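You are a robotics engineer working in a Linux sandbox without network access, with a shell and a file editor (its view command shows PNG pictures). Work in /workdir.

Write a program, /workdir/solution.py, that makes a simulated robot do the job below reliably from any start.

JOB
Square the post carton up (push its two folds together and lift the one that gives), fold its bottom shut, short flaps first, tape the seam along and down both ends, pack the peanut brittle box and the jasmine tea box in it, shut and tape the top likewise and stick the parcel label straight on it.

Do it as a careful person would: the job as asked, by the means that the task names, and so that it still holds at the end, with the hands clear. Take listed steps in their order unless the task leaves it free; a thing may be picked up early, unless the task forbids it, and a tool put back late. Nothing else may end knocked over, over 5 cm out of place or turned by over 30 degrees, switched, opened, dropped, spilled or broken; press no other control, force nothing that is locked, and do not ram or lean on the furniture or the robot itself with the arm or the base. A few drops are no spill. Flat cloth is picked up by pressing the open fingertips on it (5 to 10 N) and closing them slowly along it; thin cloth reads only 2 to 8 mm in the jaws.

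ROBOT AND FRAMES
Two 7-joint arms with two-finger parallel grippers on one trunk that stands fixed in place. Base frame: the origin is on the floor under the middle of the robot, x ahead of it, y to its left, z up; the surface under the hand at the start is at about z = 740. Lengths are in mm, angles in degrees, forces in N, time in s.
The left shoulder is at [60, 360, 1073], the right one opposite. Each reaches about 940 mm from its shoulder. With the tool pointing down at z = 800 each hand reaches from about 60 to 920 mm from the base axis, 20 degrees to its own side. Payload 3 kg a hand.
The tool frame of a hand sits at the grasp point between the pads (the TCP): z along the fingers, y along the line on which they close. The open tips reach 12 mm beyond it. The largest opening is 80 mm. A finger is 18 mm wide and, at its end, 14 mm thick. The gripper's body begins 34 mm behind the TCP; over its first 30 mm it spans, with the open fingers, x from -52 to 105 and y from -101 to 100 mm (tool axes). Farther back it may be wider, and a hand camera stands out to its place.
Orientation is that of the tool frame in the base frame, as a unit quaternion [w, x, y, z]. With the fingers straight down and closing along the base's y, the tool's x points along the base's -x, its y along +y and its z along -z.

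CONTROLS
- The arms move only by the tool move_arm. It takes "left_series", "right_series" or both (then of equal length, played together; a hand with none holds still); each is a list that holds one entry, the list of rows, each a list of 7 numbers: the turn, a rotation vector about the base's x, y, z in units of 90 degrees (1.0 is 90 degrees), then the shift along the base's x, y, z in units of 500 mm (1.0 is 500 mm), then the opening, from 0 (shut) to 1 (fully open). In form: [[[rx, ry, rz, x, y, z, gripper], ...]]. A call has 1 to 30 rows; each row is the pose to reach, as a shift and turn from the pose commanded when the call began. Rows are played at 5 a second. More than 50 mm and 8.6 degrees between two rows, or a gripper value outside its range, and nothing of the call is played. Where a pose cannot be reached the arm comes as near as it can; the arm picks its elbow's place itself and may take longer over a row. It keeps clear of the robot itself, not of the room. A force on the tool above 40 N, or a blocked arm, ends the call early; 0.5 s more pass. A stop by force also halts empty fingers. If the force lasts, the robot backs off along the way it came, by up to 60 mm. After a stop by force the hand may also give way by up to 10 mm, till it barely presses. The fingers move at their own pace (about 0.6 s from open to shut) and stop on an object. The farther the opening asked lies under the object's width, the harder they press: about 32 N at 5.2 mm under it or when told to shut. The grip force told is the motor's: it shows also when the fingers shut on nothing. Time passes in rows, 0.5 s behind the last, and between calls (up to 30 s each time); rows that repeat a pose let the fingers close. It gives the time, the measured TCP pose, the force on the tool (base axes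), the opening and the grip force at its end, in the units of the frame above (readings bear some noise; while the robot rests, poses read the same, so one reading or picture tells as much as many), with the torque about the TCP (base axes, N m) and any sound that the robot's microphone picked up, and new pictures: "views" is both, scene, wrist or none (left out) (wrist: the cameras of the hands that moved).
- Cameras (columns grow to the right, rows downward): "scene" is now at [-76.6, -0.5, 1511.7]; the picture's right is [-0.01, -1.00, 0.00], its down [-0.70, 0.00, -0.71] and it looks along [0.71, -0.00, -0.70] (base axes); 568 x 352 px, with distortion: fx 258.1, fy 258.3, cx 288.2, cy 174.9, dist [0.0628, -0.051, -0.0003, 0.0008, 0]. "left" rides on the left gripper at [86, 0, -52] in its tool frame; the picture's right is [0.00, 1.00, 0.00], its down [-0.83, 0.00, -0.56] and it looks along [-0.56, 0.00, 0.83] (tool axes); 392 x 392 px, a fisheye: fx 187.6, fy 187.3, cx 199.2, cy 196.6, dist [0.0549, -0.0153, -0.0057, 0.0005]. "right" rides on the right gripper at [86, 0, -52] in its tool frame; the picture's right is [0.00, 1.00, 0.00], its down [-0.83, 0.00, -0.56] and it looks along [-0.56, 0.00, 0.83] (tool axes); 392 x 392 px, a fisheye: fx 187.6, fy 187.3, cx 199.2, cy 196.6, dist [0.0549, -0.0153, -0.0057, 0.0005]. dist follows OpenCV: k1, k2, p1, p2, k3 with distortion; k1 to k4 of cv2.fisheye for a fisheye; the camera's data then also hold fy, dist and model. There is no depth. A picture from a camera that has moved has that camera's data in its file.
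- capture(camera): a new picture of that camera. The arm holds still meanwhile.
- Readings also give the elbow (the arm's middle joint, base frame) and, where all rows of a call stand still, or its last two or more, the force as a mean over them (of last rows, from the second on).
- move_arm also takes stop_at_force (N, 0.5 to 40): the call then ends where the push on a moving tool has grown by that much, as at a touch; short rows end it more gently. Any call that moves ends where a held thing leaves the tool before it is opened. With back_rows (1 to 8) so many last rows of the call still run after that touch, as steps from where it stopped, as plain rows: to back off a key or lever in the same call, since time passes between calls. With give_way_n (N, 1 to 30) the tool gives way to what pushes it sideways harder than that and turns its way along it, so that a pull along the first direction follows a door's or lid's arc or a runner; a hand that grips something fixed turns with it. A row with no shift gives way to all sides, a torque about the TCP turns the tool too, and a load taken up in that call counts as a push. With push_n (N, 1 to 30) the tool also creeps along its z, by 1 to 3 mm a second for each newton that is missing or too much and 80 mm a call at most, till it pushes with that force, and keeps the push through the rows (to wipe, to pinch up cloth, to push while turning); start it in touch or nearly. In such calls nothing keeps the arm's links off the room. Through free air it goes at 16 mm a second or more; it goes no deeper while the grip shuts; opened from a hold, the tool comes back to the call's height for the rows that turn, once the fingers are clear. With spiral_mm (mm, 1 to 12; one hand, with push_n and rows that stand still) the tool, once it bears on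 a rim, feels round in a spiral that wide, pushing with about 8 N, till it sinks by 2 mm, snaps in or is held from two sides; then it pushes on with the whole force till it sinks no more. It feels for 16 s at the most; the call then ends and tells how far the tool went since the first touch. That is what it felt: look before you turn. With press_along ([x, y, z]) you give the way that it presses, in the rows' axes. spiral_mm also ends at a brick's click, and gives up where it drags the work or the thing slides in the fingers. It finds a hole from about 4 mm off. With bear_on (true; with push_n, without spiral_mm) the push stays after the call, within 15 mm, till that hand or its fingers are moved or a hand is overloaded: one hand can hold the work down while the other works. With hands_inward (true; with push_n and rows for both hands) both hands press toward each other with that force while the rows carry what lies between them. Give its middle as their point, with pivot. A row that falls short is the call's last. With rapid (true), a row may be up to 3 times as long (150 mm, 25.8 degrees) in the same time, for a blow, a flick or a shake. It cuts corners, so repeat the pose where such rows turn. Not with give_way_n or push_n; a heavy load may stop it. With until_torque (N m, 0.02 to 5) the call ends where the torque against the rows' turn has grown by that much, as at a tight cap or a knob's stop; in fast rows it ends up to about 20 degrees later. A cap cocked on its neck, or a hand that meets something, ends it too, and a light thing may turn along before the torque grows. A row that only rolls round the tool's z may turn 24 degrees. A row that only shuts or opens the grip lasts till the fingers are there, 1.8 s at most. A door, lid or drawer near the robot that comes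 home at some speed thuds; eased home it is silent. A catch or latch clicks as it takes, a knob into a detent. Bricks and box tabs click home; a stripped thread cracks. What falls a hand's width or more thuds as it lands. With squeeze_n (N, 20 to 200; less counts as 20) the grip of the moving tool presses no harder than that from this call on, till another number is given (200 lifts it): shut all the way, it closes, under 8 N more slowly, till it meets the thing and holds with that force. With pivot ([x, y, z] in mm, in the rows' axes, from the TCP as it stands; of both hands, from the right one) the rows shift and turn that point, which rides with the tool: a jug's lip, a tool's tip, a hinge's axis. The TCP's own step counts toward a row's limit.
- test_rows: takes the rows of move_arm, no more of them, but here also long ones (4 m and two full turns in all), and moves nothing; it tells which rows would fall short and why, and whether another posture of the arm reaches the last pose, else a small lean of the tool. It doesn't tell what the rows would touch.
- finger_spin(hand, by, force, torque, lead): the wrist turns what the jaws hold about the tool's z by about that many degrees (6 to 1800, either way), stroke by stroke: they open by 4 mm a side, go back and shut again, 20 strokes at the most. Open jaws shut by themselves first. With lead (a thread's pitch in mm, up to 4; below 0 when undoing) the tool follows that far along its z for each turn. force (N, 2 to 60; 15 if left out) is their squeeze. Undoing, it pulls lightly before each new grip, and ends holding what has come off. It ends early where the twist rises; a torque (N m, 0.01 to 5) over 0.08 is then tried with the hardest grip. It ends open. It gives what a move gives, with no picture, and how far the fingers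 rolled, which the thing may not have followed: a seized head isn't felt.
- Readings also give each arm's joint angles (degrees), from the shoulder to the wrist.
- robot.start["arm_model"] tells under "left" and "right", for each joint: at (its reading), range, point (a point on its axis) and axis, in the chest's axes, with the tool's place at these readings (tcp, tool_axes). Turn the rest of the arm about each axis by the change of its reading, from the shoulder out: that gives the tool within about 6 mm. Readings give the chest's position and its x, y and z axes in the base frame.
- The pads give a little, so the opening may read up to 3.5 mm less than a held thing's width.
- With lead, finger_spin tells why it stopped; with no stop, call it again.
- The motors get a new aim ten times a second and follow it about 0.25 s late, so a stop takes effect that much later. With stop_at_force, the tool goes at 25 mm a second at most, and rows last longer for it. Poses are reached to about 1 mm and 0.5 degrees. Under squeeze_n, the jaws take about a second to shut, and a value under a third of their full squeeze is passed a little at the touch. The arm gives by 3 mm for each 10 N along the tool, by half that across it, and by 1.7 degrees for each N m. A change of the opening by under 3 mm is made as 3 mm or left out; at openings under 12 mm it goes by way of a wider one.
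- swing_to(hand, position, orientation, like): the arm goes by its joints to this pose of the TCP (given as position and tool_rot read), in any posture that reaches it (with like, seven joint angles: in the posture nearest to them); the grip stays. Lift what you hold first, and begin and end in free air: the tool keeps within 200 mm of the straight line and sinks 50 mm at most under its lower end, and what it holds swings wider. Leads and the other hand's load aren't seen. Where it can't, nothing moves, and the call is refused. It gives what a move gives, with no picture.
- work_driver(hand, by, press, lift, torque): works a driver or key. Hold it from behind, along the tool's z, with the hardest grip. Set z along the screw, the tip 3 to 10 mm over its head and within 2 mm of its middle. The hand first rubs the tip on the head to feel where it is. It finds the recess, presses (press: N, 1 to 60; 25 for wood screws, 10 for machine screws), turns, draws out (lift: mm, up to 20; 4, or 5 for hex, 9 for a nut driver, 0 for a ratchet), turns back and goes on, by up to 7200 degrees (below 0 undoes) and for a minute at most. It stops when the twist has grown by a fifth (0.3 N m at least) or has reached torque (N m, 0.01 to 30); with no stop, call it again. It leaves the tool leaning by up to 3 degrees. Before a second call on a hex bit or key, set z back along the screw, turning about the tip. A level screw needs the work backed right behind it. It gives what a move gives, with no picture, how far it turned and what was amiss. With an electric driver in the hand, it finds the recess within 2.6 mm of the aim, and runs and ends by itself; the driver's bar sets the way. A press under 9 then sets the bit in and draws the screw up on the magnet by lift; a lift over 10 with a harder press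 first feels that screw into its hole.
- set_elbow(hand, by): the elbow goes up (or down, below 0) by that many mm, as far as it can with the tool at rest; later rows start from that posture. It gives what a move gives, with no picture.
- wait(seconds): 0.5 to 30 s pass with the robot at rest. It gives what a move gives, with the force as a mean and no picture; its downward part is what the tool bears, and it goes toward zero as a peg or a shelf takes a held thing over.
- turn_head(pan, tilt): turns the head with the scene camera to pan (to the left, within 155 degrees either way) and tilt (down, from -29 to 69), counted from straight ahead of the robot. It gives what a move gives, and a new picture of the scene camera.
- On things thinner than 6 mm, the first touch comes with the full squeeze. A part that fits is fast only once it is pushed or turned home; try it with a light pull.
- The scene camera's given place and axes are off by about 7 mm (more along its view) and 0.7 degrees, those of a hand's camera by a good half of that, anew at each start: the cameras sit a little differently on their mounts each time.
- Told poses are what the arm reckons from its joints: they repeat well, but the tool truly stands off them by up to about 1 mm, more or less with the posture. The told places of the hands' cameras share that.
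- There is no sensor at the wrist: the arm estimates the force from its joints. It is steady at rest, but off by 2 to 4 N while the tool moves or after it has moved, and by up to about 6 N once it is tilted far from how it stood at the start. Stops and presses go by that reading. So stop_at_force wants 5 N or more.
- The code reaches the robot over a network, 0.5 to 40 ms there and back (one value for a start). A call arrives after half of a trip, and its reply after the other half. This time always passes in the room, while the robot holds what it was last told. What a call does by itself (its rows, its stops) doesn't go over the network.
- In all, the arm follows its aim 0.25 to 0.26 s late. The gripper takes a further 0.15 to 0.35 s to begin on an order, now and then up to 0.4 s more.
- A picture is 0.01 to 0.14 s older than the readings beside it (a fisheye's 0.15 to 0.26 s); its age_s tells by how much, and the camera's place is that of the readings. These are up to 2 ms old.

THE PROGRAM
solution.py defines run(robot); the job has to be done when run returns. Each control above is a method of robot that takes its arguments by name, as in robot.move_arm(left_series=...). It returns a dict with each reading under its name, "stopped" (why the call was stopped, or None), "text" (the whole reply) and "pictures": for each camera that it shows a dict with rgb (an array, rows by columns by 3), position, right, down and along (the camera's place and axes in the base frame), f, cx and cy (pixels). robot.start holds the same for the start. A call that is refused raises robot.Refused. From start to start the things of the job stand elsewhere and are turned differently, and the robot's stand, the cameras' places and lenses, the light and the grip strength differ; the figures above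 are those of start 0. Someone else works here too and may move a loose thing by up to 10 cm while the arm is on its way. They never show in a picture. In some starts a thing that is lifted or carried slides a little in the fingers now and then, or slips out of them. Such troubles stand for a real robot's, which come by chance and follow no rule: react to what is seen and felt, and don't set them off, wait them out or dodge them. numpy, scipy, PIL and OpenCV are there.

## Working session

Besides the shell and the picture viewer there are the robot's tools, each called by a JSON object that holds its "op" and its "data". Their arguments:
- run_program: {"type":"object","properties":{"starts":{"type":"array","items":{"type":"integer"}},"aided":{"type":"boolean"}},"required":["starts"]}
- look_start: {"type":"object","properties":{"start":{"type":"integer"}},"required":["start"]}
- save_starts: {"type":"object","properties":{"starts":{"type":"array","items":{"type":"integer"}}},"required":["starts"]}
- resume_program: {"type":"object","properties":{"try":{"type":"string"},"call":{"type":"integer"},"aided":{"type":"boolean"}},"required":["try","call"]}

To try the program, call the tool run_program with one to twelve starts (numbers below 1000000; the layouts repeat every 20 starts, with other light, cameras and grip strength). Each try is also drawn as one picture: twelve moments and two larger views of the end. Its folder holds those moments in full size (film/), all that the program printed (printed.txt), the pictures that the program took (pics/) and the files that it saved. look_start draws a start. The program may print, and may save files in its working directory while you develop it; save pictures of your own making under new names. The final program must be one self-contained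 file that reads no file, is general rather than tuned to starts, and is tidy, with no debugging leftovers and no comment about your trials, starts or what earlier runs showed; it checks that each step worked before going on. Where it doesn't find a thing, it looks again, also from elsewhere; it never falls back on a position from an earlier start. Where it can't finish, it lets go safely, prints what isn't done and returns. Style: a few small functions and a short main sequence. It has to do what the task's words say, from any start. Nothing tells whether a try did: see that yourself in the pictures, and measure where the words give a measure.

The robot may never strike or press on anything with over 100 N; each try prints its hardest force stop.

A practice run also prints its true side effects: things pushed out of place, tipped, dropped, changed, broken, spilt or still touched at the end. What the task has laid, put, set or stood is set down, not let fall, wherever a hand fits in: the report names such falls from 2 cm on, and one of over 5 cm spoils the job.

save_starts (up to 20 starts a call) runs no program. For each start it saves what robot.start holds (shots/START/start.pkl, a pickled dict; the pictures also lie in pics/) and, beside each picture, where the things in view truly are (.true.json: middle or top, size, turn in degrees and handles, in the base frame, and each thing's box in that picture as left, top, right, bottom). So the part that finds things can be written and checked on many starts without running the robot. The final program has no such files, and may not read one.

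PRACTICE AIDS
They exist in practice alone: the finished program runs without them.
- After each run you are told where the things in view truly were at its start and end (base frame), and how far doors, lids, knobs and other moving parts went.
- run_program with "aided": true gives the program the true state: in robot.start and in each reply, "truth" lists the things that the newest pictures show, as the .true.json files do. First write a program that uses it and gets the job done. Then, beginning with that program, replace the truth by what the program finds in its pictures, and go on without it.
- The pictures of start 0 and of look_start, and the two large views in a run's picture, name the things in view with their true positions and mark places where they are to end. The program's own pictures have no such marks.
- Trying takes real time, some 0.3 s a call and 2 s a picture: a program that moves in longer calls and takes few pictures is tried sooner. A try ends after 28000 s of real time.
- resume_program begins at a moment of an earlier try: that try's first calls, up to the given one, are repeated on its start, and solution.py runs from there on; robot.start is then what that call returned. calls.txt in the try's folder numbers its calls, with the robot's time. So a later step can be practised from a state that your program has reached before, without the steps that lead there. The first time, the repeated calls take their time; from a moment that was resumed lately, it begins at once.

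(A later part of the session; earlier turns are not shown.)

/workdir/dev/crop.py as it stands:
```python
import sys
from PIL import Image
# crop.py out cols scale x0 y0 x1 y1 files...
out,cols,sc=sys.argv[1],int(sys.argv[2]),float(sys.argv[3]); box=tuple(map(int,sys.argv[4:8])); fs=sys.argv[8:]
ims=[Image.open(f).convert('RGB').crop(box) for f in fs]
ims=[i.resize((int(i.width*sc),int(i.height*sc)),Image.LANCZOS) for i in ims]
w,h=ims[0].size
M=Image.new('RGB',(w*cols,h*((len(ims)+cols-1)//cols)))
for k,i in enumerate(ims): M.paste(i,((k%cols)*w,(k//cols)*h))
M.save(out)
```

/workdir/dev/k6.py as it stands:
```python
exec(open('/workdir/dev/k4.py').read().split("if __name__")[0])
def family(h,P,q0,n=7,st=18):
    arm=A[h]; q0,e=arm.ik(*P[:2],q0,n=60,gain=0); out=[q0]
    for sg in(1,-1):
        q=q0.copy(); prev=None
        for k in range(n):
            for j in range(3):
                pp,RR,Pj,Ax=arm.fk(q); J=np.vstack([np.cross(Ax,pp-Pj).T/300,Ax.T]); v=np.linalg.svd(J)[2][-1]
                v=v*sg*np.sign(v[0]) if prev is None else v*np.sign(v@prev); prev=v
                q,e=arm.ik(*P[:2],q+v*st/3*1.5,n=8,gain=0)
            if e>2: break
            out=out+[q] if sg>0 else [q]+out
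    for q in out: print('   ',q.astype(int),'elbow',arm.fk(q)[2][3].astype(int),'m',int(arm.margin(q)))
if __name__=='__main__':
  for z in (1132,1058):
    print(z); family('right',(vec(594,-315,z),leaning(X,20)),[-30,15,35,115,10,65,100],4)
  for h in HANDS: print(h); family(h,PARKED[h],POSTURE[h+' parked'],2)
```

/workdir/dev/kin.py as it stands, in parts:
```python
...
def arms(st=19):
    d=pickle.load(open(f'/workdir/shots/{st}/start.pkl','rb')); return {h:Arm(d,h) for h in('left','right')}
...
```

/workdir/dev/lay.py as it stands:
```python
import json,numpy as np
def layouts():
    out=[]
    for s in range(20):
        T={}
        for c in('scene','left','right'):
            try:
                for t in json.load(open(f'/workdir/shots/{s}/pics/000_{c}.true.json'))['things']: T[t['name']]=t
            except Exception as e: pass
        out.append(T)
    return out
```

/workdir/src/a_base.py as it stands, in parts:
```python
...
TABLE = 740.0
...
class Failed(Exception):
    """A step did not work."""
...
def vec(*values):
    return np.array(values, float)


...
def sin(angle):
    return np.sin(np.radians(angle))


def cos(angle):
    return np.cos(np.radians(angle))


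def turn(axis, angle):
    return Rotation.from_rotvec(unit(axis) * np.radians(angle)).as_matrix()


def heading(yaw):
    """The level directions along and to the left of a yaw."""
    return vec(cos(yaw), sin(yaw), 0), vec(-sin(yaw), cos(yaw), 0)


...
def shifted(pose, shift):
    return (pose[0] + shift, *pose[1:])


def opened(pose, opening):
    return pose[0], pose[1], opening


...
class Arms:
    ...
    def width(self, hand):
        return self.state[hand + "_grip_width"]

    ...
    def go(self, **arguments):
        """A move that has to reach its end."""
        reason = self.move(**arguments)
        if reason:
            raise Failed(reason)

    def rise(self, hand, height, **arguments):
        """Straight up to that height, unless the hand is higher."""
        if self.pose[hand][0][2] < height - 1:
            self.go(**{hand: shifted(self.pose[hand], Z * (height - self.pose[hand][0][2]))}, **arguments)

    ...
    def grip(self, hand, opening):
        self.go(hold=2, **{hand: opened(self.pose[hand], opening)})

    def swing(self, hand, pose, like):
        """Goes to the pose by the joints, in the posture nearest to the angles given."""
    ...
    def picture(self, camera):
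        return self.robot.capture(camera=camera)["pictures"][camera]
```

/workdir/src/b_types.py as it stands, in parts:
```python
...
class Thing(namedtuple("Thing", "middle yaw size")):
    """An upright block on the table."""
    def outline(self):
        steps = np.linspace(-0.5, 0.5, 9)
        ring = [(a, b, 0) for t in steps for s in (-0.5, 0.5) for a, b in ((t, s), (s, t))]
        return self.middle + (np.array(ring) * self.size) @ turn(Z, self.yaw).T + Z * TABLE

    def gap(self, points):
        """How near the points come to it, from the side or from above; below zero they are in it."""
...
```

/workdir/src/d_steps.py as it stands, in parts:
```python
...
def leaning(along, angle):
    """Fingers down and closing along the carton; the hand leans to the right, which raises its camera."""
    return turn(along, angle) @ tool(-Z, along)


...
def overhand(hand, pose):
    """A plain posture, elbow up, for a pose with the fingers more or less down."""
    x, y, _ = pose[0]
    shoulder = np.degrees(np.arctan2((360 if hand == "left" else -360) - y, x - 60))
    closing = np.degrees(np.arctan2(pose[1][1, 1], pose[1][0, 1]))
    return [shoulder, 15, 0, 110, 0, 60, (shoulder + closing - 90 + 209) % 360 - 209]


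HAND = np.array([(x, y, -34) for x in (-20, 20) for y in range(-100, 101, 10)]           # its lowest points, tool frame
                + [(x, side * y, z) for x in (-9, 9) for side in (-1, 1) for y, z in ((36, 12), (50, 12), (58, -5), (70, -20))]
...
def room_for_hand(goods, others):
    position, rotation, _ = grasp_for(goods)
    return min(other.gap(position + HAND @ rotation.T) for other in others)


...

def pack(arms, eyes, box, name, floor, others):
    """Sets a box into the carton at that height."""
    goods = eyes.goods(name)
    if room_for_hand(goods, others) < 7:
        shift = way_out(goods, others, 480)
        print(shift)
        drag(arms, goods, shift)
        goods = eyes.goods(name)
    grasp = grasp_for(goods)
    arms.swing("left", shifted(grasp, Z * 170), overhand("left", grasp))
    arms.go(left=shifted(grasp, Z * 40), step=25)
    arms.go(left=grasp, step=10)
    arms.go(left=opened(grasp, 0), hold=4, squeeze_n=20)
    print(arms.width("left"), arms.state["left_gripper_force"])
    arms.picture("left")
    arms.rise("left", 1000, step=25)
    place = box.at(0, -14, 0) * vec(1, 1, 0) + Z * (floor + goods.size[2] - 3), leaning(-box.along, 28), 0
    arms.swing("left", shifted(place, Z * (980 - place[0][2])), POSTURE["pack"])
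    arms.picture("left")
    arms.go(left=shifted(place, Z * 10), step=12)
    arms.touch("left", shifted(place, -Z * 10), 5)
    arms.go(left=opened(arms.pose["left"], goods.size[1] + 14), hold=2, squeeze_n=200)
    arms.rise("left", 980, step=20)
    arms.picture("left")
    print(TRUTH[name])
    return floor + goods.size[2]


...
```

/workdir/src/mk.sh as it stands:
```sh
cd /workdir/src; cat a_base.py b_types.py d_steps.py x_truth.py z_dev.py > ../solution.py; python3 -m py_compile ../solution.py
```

```bash
cd /workdir; python3 dev/crop.py pics/m.png 1 1 0 600 1280 1000 runs/067_start39/film.png; tail -4 runs/067_start39/joints.txt; tail -5 runs/067_start39/calls.txt; grep -n "^2\(0[7-9]\|1[0-2]\) " runs/064_start39/calls.txt runs/064_start39/joints.txt | cut -c1-150
```

```text
208 move_arm L [30, 39, 0, 105, 0, 35, 24] [285, 226, 1266] R [-30, -32, -1, 142, 0, 69, -31] [-25, -311, 1384]
209 move_arm L [30, 40, 0, 105, 0, 34, 24] [289, 224, 1262] R [-30, -32, -1, 142, 0, 69, -31] [-25, -311, 1384]
210 move_arm L [30, 40, 0, 104, 0, 34, 24] [290, 224, 1261] R [-30, -32, -1, 142, 0, 69, -31] [-25, -311, 1384]
211 move_arm L [32, 36, 0, 112, 0, 30, 26] [272, 225, 1280] R [-30, -32, -1, 142, 0, 69, -31] [-25, -311, 1384]
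207 421.1 s swing_to
208 422.8 s move_arm
209 424.4 s move_arm
210 426.0 s move_arm
211 428.0 s move_arm
runs/064_start39/calls.txt:207:207 421.8 s swing_to
runs/064_start39/calls.txt:208:208 423.5 s move_arm
runs/064_start39/calls.txt:209:209 425.1 s move_arm
runs/064_start39/calls.txt:210:210 426.6 s move_arm
runs/064_start39/calls.txt:211:211 429.9 s move_arm
runs/064_start39/calls.txt:212:212 431.4 s move_arm
runs/064_start39/joints.txt:167:207 swing_to L [29, 24, 0, 104, 0, 50, 24] [239, 256, 1326] R [-30, -32, -1, 142, 0, 69, -31] [-27, -311, 1384]
runs/064_start39/joints.txt:168:208 move_arm L [31, 39, 0, 105, 1, 35, 23] [285, 223, 1266] R [-30, -32, -1, 142, 0, 69, -31] [-27, -311, 1384]
runs/064_start39/joints.txt:169:209 move_arm L [31, 40, 0, 105, 1, 34, 23] [287, 223, 1262] R [-30, -32, -1, 142, 0, 69, -31] [-27, -311, 1384]
runs/064_start39/joints.txt:170:210 move_arm L [31, 40, 0, 104, 1, 34, 23] [289, 222, 1261] R [-30, -32, -1, 142, 0, 69, -31] [-27, -311, 1384]
runs/064_start39/joints.txt:171:211 move_arm L [35, 32, 0, 120, 0, 26, 28] [255, 224, 1296] R [-30, -32, -1, 142, 0, 69, -31] [-27, -311, 1384]
runs/064_start39/joints.txt:172:212 move_arm L [34, 13, 0, 120, 0, 45, 28] [187, 271, 1361] R [-30, -32, -1, 142, 0, 69, -31] [-27, -311, 1384]
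```

View /workdir/pics/m.png

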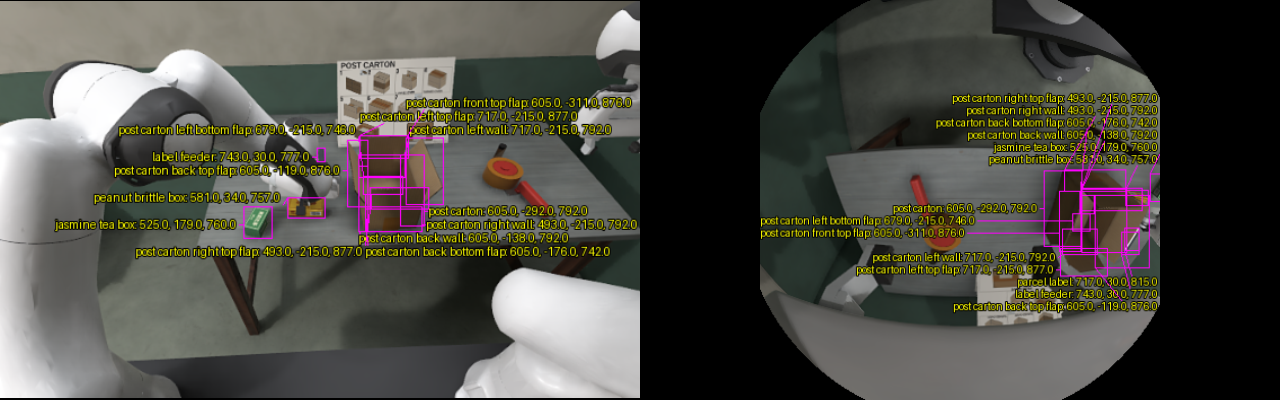

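```bash
cd /workdir/src; python3 - <<'E'
s=open('d_steps.py').read()
i=s.index('HAND = np.array('); j=s.index('def pack(arms')
s=s[:i]+'''def room(pose, others):
    """How near the lowest points of the hand come to the other things."""
    points = [(x, y, -34) for x in (-20, 20) for y in range(-100, 101, 10)]
    points += [(x, side * (pose[2] / 2 + y), z) for x in (-9, 9) for side in (-1, 1) for y, z in ((14, 12), (19, -2), (32, -20))]
    points += [(x, y, -40) for x in (-52, 95) for y in (-16, 0, 16)] + [(44 * cos(a), 44 * sin(a), -105) for a in range(0, 360, 30)]
    return min(other.gap(pose[0] + np.array(points) @ pose[1].T) for other in others)


def grasp_for(goods, lean=28, aside=14, depth=3, tilt=0):
    """The left hand leans, so that its camera will clear the carton's rim."""
    closing = heading((goods.yaw + 125) % 180 - 35)[0]
    lengthwise = np.cross(Z, closing)
    return (goods.middle + lengthwise * aside + Z * (TABLE + goods.size[2] - depth),
            turn(lengthwise, tilt) @ leaning(closing, lean), goods.size[1] + 18)


def way_out(goods, others, front):
    """The shortest free shift that gives the hand room round a box."""
    for distance in range(20, 200, 10):
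        shifts = [heading(angle)[0] * distance for angle in range(0, 360, 15)]
        shifts = [shift for shift in shifts if (goods.outline() + shift)[:, 0].min() > front + 10 and all(
            other.gap(goods.outline() + shift * t) > min(10, other.gap(goods.outline()))
            for other in others for t in np.linspace(0.1, 1, 10))]
        rooms = [room(shifted(grasp_for(goods), shift), others) for shift in shifts]
        if shifts and max(rooms) > 16:
            return shifts[np.argmax(rooms)]
    raise Failed("there is no room for the hand round a box")


def take_goods(arms, goods, grasp):
    arms.swing("left", shifted(grasp, Z * 170), overhand("left", grasp))
    arms.go(left=shifted(grasp, Z * 30), step=25)
    arms.go(left=grasp, step=5, stop_at_force=10)
    arms.go(left=opened(grasp, 0), hold=4, squeeze_n=20)
    if abs(arms.width("left") + 3 - goods.size[1]) > 5:
        raise Failed("the box is not in the fingers")


def shift_goods(arms, goods, others, front):
    """Moves a hemmed-in box aside by its top edges; so shallow a grasp keeps the hand above its neighbours."""
    shift = way_out(goods, others, front)
    grasps = [grasp_for(goods, 0, aside * goods.size[0], -5, tilt) for aside in (0, -0.15, 0.15, -0.3, 0.3) for tilt in (0, -5, 5)]
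    grasp = max(grasps, key=lambda g: min(6, *(room(shifted(g, shift * t), others) for t in (0, 0.5, 1))))
    print(shift, room(grasp, others), grasp)
    take_goods(arms, goods, grasp)
    arms.go(left=[opened(shifted(grasp, step), 0) for step in (Z * 3, Z * 3 + shift, shift)], step=10, hold=1)
    arms.grip("left", grasp[2])
    arms.rise("left", 950)


'''+s[j:]
i=s.index('    if room_for_hand(goods, others) < 7:'); j=s.index('    arms.picture("left")\n    arms.rise("left", 1000, step=25)')
s=s[:i]+'''    if room(grasp_for(goods), others) < 6:
        shift_goods(arms, goods, others, 480)
        goods = eyes.goods(name)
    take_goods(arms, goods, grasp_for(goods))
'''+s[j:]
open('d_steps.py','w').write(s)
E
sh mk.sh; cd ..; cat > dev/k8.py <<'E'
exec(open('/workdir/dev/k6.py').read().split("if __name__=='__main__':\n  for z")[0])
from lay import layouts
th=lambda t: Thing(vec(*t['centre'][:2],0),t['yaw'],t['size'])
for s,T in enumerate(layouts()):
    l=T['parcel label']; a=heading(l['yaw']+90)[0]; m=vec(*l['centre'][:2],0)
    F=[Thing(m+a*26,l['yaw'],(120,118,75)),Thing(m,l['yaw'],(76,114,75))]; p,t=th(T['peanut brittle box']),th(T['jasmine tea box']); o=[]
    for g,others in((p,F+[t]),(t,F)):
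        r=room(grasp_for(g),others); o.append('%d'%r)
        if r<6:
            sh=way_out(g,others,350); G=[(min(room(shifted(grasp_for(g,0,a*g.size[0],-5,ti),sh*t_),others) for t_ in(0,.5,1)),a,ti) for a in(0,-.15,.15,-.3,.3) for ti in(0,-5,5)]
            o.append('%s %s'%(sh[:2].astype(int),np.round(max(G,key=lambda x:min(6,x[0])),1)))
    print(s,*o,sep=' | ')
E
python3 dev/k8.py
```

```text
0 | -1 | [-21 -21] [ 6.  -0.2  0. ] | -17 | [-12  48] [ 6.7 -0.3  5. ]
1 | 28 | 105
2 | 40 | 43
3 | 32 | 34
4 | 18 | 61
5 | 39 | 83
6 | 11 | 43
7 | 39 | 85
8 | 64 | 84
9 | 32 | 10
10 | 5 | [ 20 -34] [7.2 0.2 0. ] | 24
11 | 51 | 47
12 | 6 | 12
13 | 36 | 52
14 | 15 | 9
15 | 32 | 67
16 | 3 | [ 28 -28] [6.6 0.  0. ] | 36
17 | 7 | -17 | [-40   0] [ 8.9  0.  -5. ]
18 | 8 | -1 | [  0 -80] [10.  -0.2 -5. ]
19 | -21 | [-80   0] [-8.2 -0.2 -5. ] | 102
```

{"op": "run_program", "data": {"starts": [39], "aided": true}}

```text
start 39: the program crashed; ended at 425 s after 209 calls; force stops 0; side effects: pc label is still touched; picture: runs/068_start39/film.png
truly, at the start (base frame, mm): post carton middle [642.0, -225.0, 742.0], turned -90.0 degrees; peanut brittle box middle [614.0, 32.0, 758.0], turned -96.0 degrees; post carton inside top [597.0, -225.0, 818.0], turned -90.0 degrees; jasmine tea box middle [525.0, 179.0, 760.0], turned 162.0 degrees; parcel label middle [717.0, 30.0, 815.0], turned -90.0 degrees; label feeder middle [743.0, 30.0, 777.0], turned -90.0 degrees; post carton back bottom flap middle [553.0, -375.0, 751.0], turned to 0.0 degrees (shut 90.0, open 0.0); post carton back wall middle [642.0, -375.0, 751.0], turned to 178.0 degrees (shut 90.0, open 0.0); post carton back top flap middle [731.0, -375.0, 751.0], turned to 0.0 degrees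 (shut 90.0, open 0.0); post carton front bottom flap middle [553.0, -225.0, 742.0], turned to 0.0 degrees (shut 90.0, open 0.0); post carton left bottom flap middle [557.0, -190.0, 748.0], turned to 0.0 degrees (shut 90.0, open 0.0); post carton left wall middle [642.0, -190.0, 748.0], turned to 2.0 degrees (shut 90.0, open 0.0); post carton front top flap middle [731.0, -225.0, 742.0], turned to 0.0 degrees (shut 90.0, open 0.0); post carton left top flap middle [727.0, -190.0, 748.0], turned to 0.0 degrees (shut 90.0, open 0.0); red tape gun middle [651.0, -636.0, 769.0], turned 10.0 degrees
truly, at the end (base frame, mm): post carton middle [605.0, -292.0, 792.0], turned -180.0 degrees; peanut brittle box middle [614.0, 34.0, 758.0], turned -96.0 degrees; jasmine tea box middle [525.0, 179.0, 760.0], turned 162.0 degrees; parcel label middle [717.0, 30.0, 815.0], turned -90.0 degrees; label feeder middle [743.0, 30.0, 777.0], turned -90.0 degrees; post carton back top flap middle [604.0, -119.0, 876.0], turned to -29.8 degrees (shut 90.0, open 0.0); post carton back wall middle [604.0, -138.0, 792.0], turned to 90.2 degrees (shut 90.0, open 0.0); post carton back bottom flap middle [604.0, -176.0, 742.0], turned to 90.1 degrees (shut 90.0, open 0.0); post carton left bottom flap middle [678.0, -214.0, 746.0], turned to 89.8 degrees (shut 90.0, open 0.0); post carton left wall middle [717.0, -214.0, 792.0], turned to 89.8 degrees (shut 90.0, open 0.0); post carton left top flap middle [717.0, -214.0, 877.0], turned to 0.0 degrees (shut 90.0, open 0.0); post carton right wall middle [493.0, -215.0, 792.0], turned to 89.8 degrees (shut 90.0, open 0.0); post carton right top flap middle [493.0, -215.0, 877.0], turned to 0.0 degrees (shut 90.0, open 0.0); post carton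 front top flap middle [605.0, -311.0, 876.0], turned to -29.9 degrees (shut 90.0, open 0.0)
truly, parts that move: post carton back bottom flap turns from 90 (shut) to 0 (open) degrees: 0 at the start, -2.1 to 90.3 on the way, 90.1 at the end; post carton back wall turns from 90 (shut) to 0 (open) degrees: 178 at the start, 47.1 to 178 on the way, 90.2 at the end; post carton back top flap turns from 90 (shut) to 0 (open) degrees: 0 at the start, -61 to 2 on the way, -29.8 at the end; post carton front bottom flap turns from 90 (shut) to 0 (open) degrees: 0 at the start, -1.5 to 90.3 on the way, 90.1 at the end; post carton left bottom flap turns from 90 (shut) to 0 (open) degrees: 0 at the start, 0 to 120.9 on the way, 89.8 at the end; post carton left wall turns from 90 (shut) to 0 (open) degrees: 2 at the start, 2 to 132.9 on the way, 89.8 at the end; post carton front top flap turns from 90 (shut) to 0 (open) degrees: 0 at the start, -61.5 to 4.1 on the way, -29.9 at the end; post carton left top flap turns from 90 (shut) to 0 (open) degrees: 0 at the start, 0 to 0 on the way, 0 at the end
 911.0] 1.0 #133 FL [ 0.  -0.7 23.9] FR [-6.5  3.2 -2.6] MR [-0.28, 0.99, -0.46] w 22.7
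  cut [597.0, -245.0, 911.0] 1.0 #135 FL [ 0.3 -0.7 23.2] FR [-7.4  1.9  1.2] MR [-0.1, 1.06, -0.35] w 22.7
box #149 [ 596.9 -243.3] 1.0 89.8 (90.3, 90.2, 90.0, 90.0)
  clamp [597.0, -244.0, 911.0] 1.0 #156 FL [-1.1 15.4  5.5] FR [  2.  -12.8   1.1] MR [0.06, 0.1, -0.21] w 60.3
  rolled [683.0, -216.0, 871.0] -125.0 #158 FL [ 0.6 10.8  4.1] FR [ 0.5 -8.8  0.4] MR [-0.31, 0.1, -0.2] w 60.3
  down [681.0, -215.0, 854.0] 90.0 #161 FL [ 1.7 -1.9  4. ] FR [0.  3.5 1.7] MR [-0.05, 0.12, -0.15] w 59.8
  pinched [681.0, -215.0, 854.0] 98.0 #171 FL [2.2 1.7 0.5] FR [ 1.9 -0.2  1.7] MR [0.14, 0.16, 0.03] w 59.8
  hanging [606.0, -212.0, 773.0] -180.0 #173 FL [-1.3  0.   1.1] FR [ 0.5 -0.4  1.3] MR [0.12, 0.0, 0.0] w 59.8
  down [605.0, -215.0, 748.0] -180.0 #176 FL [-1.2 -0.1  2.8] FR [ 0.3 -0.4  0.8] MR [0.12, -0.03, 0.08] w 59.8
box #184 [ 604.7 -215.3] 0.0 89.8 (-0.0, 1.1, 0.0, 0.0)
  inside [605.0, -215.0, 748.0] -180.0 #189 FL [ 0.2 -0.9  1.3] FR [-0.1  0.8  1. ] MR [-0.19, -0.04, -0.17] w 79.8
  spread [605.0, -215.0, 748.0] -180.0 #191 FL [-0.6 -3.7  6.7] FR [-0.5  2.1  4.9] MR [0.1, -0.04, -0.04] w 79.8
box #199 [ 604.7 -215.3] 0.0 89.8 (-29.8, -29.9, 0.0, 0.0)
PACK 201
[525.0, 179.0, 760.0] 162.0
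[614.0, 34.0, 758.0] -96.0
[-80.   0.   0.] -9.236671274072023 (array([614.,  34., 781.]), array([[ 0.1,  1. ,  0.1],
       [ 1. , -0.1, -0. ],
       [-0. ,  0.1, -1. ]]), 70.0)
Traceback (most recent call last):
  File "solution.py", line 831, in run
    floor=pack(arms,eyes,box,'peanut brittle box',floor,others+[eyes.goods('jasmine tea box')])
  File "solution.py", line 682, in pack
    shift_goods(arms, goods, others, 480)
    ~~~~~~~~~~~^^^^^^^^^^^^^^^^^^^^^^^^^^
  File "solution.py", line 672, in shift_goods
    take_goods(arms, goods, grasp)
    ~~~~~~~~~~^^^^^^^^^^^^^^^^^^^^
  File "solution.py", line 660, in take_goods
    arms.go(left=grasp, step=5, stop_at_force=10)
    ~~~~~~~^^^^^^^^^^^^^^^^^^^^^^^^^^^^^^^^^^^^^^
  File "solution.py", line 140, in go
    raise Failed(reason)
<run_path>.Failed: stopped in row 1 (left hand): the force on the tool changed by as much as was asked; the commanded pose now lies on the row's line, as far along as the tool got
```

```bash
cd /workdir; ls; ls src dev; wc -l src/*; cat src/a_base.py src/b_types.py
```

```text
__pycache__
dev
pics
runs
shots
solution.py
src
start0
dev:
cam.py
crop.py
fl.py
k1.py
k2.py
k3.py
k4.py
k5.py
k6.py
k7.py
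k8.py
kin.py
lay.py
lib0.py
lib1.py
mont.py
sq.py
t1.py
t2.py
t3.py
t4.py
t5.py
t6.py
tp.py

src:
a_base.py
b_types.py
d_steps.py
mk.sh
x_truth.py
z_dev.py
  173 src/a_base.py
   32 src/b_types.py
  551 src/d_steps.py
    1 src/mk.sh
   61 src/x_truth.py
   20 src/z_dev.py
  838 total
"""Squares up a post carton, shuts and tapes its bottom, packs it, shuts and tapes its top, and labels it.

Lengths are in mm and angles in degrees. A pose is (position, rotation matrix, opening in mm) of a hand.
"""
from collections import namedtuple

import cv2
import numpy as np
from scipy.optimize import least_squares
from scipy.spatial import cKDTree
from scipy.spatial.transform import Rotation

HANDS = ("left", "right")
X, Y, Z = np.eye(3)
TABLE = 740.0
BOARD = 3.5                         # thickness of the card
LENGTH, WIDTH, DEPTH = 220.0, 150.0, 101.0
FLAP = 75.0
END, SIDE = 111.5, 76.75            # from the carton's middle to the hinges of its short and long flaps
SHORT_DROP = 4.0                    # the short flaps hinge that much nearer to the middle of the walls
TIP = 12.0                          # the fingertips reach that far beyond the TCP


class Failed(Exception):
    """A step did not work."""


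# ---------------------------------------------------------------- geometry

def vec(*values):
    return np.array(values, float)


def unit(v):
    return np.asarray(v, float) / np.linalg.norm(v)


def sin(angle):
    return np.sin(np.radians(angle))


def cos(angle):
    return np.cos(np.radians(angle))


def turn(axis, angle):
    return Rotation.from_rotvec(unit(axis) * np.radians(angle)).as_matrix()


def heading(yaw):
    """The level directions along and to the left of a yaw."""
    return vec(cos(yaw), sin(yaw), 0), vec(-sin(yaw), cos(yaw), 0)


def tool(z, y):
    """The tool's rotation with the fingers along z, closing along y."""
    z = unit(z)
    y = unit(y - z * np.dot(y, z))
    return np.column_stack([np.cross(y, z), y, z])


def put(spot, rotation, point, opening=None):
    """The pose that puts a spot of the hand (tool frame) at a point."""
    return point - rotation @ vec(*spot), rotation, opening


def shifted(pose, shift):
    return (pose[0] + shift, *pose[1:])


def opened(pose, opening):
    return pose[0], pose[1], opening


# ---------------------------------------------------------------- the arms

class Arms:
    """Plays waypoints on the robot and keeps track of what was commanded."""

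    def __init__(self, robot):
        self.robot, self.state = robot, robot.start
        self.pose = {}
        for hand in HANDS:
            holding = self.state[hand + "_gripper_force"] > 5
            self.pose[hand] = (*self.measured(hand), 0.0 if holding else min(80.0, self.width(hand)))

    def measured(self, hand):
        w, x, y, z = self.state[hand + "_tool_rot"]
        return vec(*self.state[hand + "_position"]), Rotation.from_quat([x, y, z, w]).as_matrix()

    def width(self, hand):
        return self.state[hand + "_grip_width"]

    def force(self, hand):
        return vec(*self.state[hand + "_wrist_force"])

    def rows(self, waypoints, step, swivel):
        """Even rows through the waypoints; the hands pass theirs together."""
        now = {hand: self.pose[hand] for hand in waypoints}
        rows = {hand: [] for hand in waypoints}
        for k in range(max(map(len, waypoints.values()))):
            legs = {}
            for hand, poses in waypoints.items():
                p, r, opening = poses[min(k, len(poses) - 1)]
                legs[hand] = p - now[hand][0], Rotation.from_matrix(r @ now[hand][1].T).as_rotvec(), opening
            count = max(max(np.linalg.norm(d) / step, np.degrees(np.linalg.norm(v)) / swivel) for d, v, _ in legs.values())
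            for hand, (d, v, opening) in legs.items():
                p, r, before = now[hand]
                for t in np.linspace(0, 1, max(1, int(np.ceil(count))) + 1)[1:]:
                    now[hand] = p + d * t, Rotation.from_rotvec(v * t).as_matrix() @ r, before if opening is None else opening
                    rows[hand].append(now[hand])
        return rows

    def move(self, step=40.0, swivel=7.5, hold=0, left=None, right=None, **options):
        """Moves through a pose or a list of poses for each hand. Returns why it ended early, or None."""
        waypoints = {hand: poses if isinstance(poses, list) else [poses]
                     for hand, poses in zip(HANDS, (left, right)) if poses is not None}
        rows = {hand: r + r[-1:] * hold for hand, r in self.rows(waypoints, step, swivel).items()}
        for first in range(0, len(next(iter(rows.values()))), 30):
            series = {}
            for hand in rows:
                p0, r0, _ = self.pose[hand]
                part = rows[hand][first:first + 30]
                series[hand + "_series"] = [[[*map(float, Rotation.from_matrix(r @ r0.T).as_rotvec() / (np.pi / 2)),
                                              *map(float, (p - p0) / 500), float(opening / 80)] for p, r, opening in part]]
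                self.pose[hand] = part[-1]
            self.state = self.robot.move_arm(views="none", **series, **options)
            reason = self.state["stopped"] or next((v for k, v in self.state.items() if "out of reach" in k), None)
            if reason or "push_n" in options:
                for hand in HANDS if reason else rows:
                    self.pose[hand] = (*self.measured(hand), self.pose[hand][2])
            if reason:
                return reason
        return None

    def go(self, **arguments):
        """A move that has to reach its end."""
        reason = self.move(**arguments)
        if reason:
            raise Failed(reason)

    def rise(self, hand, height, **arguments):
        """Straight up to that height, unless the hand is higher."""
        if self.pose[hand][0][2] < height - 1:
            self.go(**{hand: shifted(self.pose[hand], Z * (height - self.pose[hand][0][2]))}, **arguments)

    def touch(self, hand, pose, force=6):
        """Creeps toward the pose until the hand touches. Returns how far short of the pose that was."""
        reason = self.move(step=3, stop_at_force=force, **{hand: pose})
        if not reason or "force" not in reason:
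            raise Failed(reason or "the %s hand touched nothing" % hand)
        return np.linalg.norm(self.pose[hand][0] - pose[0])

    def bear_down(self, hand, force):
        self.go(hold=8, push_n=force, press_along=[0, 0, -1], bear_on=True, **{hand: self.pose[hand]})

    def grip(self, hand, opening):
        self.go(hold=2, **{hand: opened(self.pose[hand], opening)})

    def swing(self, hand, pose, like):
        """Goes to the pose by the joints, in the posture nearest to the angles given."""
        if pose[2] is not None and pose[2] != self.pose[hand][2]:
            self.grip(hand, pose[2])
        x, y, z, w = map(float, Rotation.from_matrix(pose[1]).as_quat())
        self.state = self.robot.swing_to(hand=hand, position=[*map(float, pose[0])], orientation=[w, x, y, z], like=like)
        self.pose[hand] = (*self.measured(hand), self.pose[hand][2])
        if self.state["stopped"]:
            raise Failed(self.state["stopped"])

    def picture(self, camera):
        return self.robot.capture(camera=camera)["pictures"][camera]


class Carton(namedtuple("Carton", "middle yaw hinge skew flaps", defaults=(90.0, (0.0, 0.0, 0.0, 0.0)))):
    """The standing carton: its middle on the floor plan, the yaw of its seam, the height of its long flaps' hinges,
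    the angle between its walls, and how far the left, right, near and far flap are folded in."""

    @property
    def along(self):
        return heading(self.yaw)[0]

    @property
    def across(self):
        return heading(self.yaw)[1]

    def at(self, x, y, z):
        return self.middle + self.along * x + self.across * y + Z * (self.hinge + z)


class Thing(namedtuple("Thing", "middle yaw size")):
    """An upright block on the table."""

    def outline(self):
        steps = np.linspace(-0.5, 0.5, 9)
        ring = [(a, b, 0) for t in steps for s in (-0.5, 0.5) for a, b in ((t, s), (s, t))]
        return self.middle + (np.array(ring) * self.size) @ turn(Z, self.yaw).T + Z * TABLE

    def gap(self, points):
        """How near the points come to it, from the side or from above; below zero they are in it."""
        local = (points - self.middle) @ turn(Z, self.yaw)
        outside = np.abs(local[:, :2]) - vec(*self.size[:2]) / 2
        aside = np.linalg.norm(np.maximum(outside, 0), axis=1) + np.minimum(outside.max(axis=1), 0)
        return np.maximum(aside, local[:, 2] - TABLE - self.size[2]).min()
```

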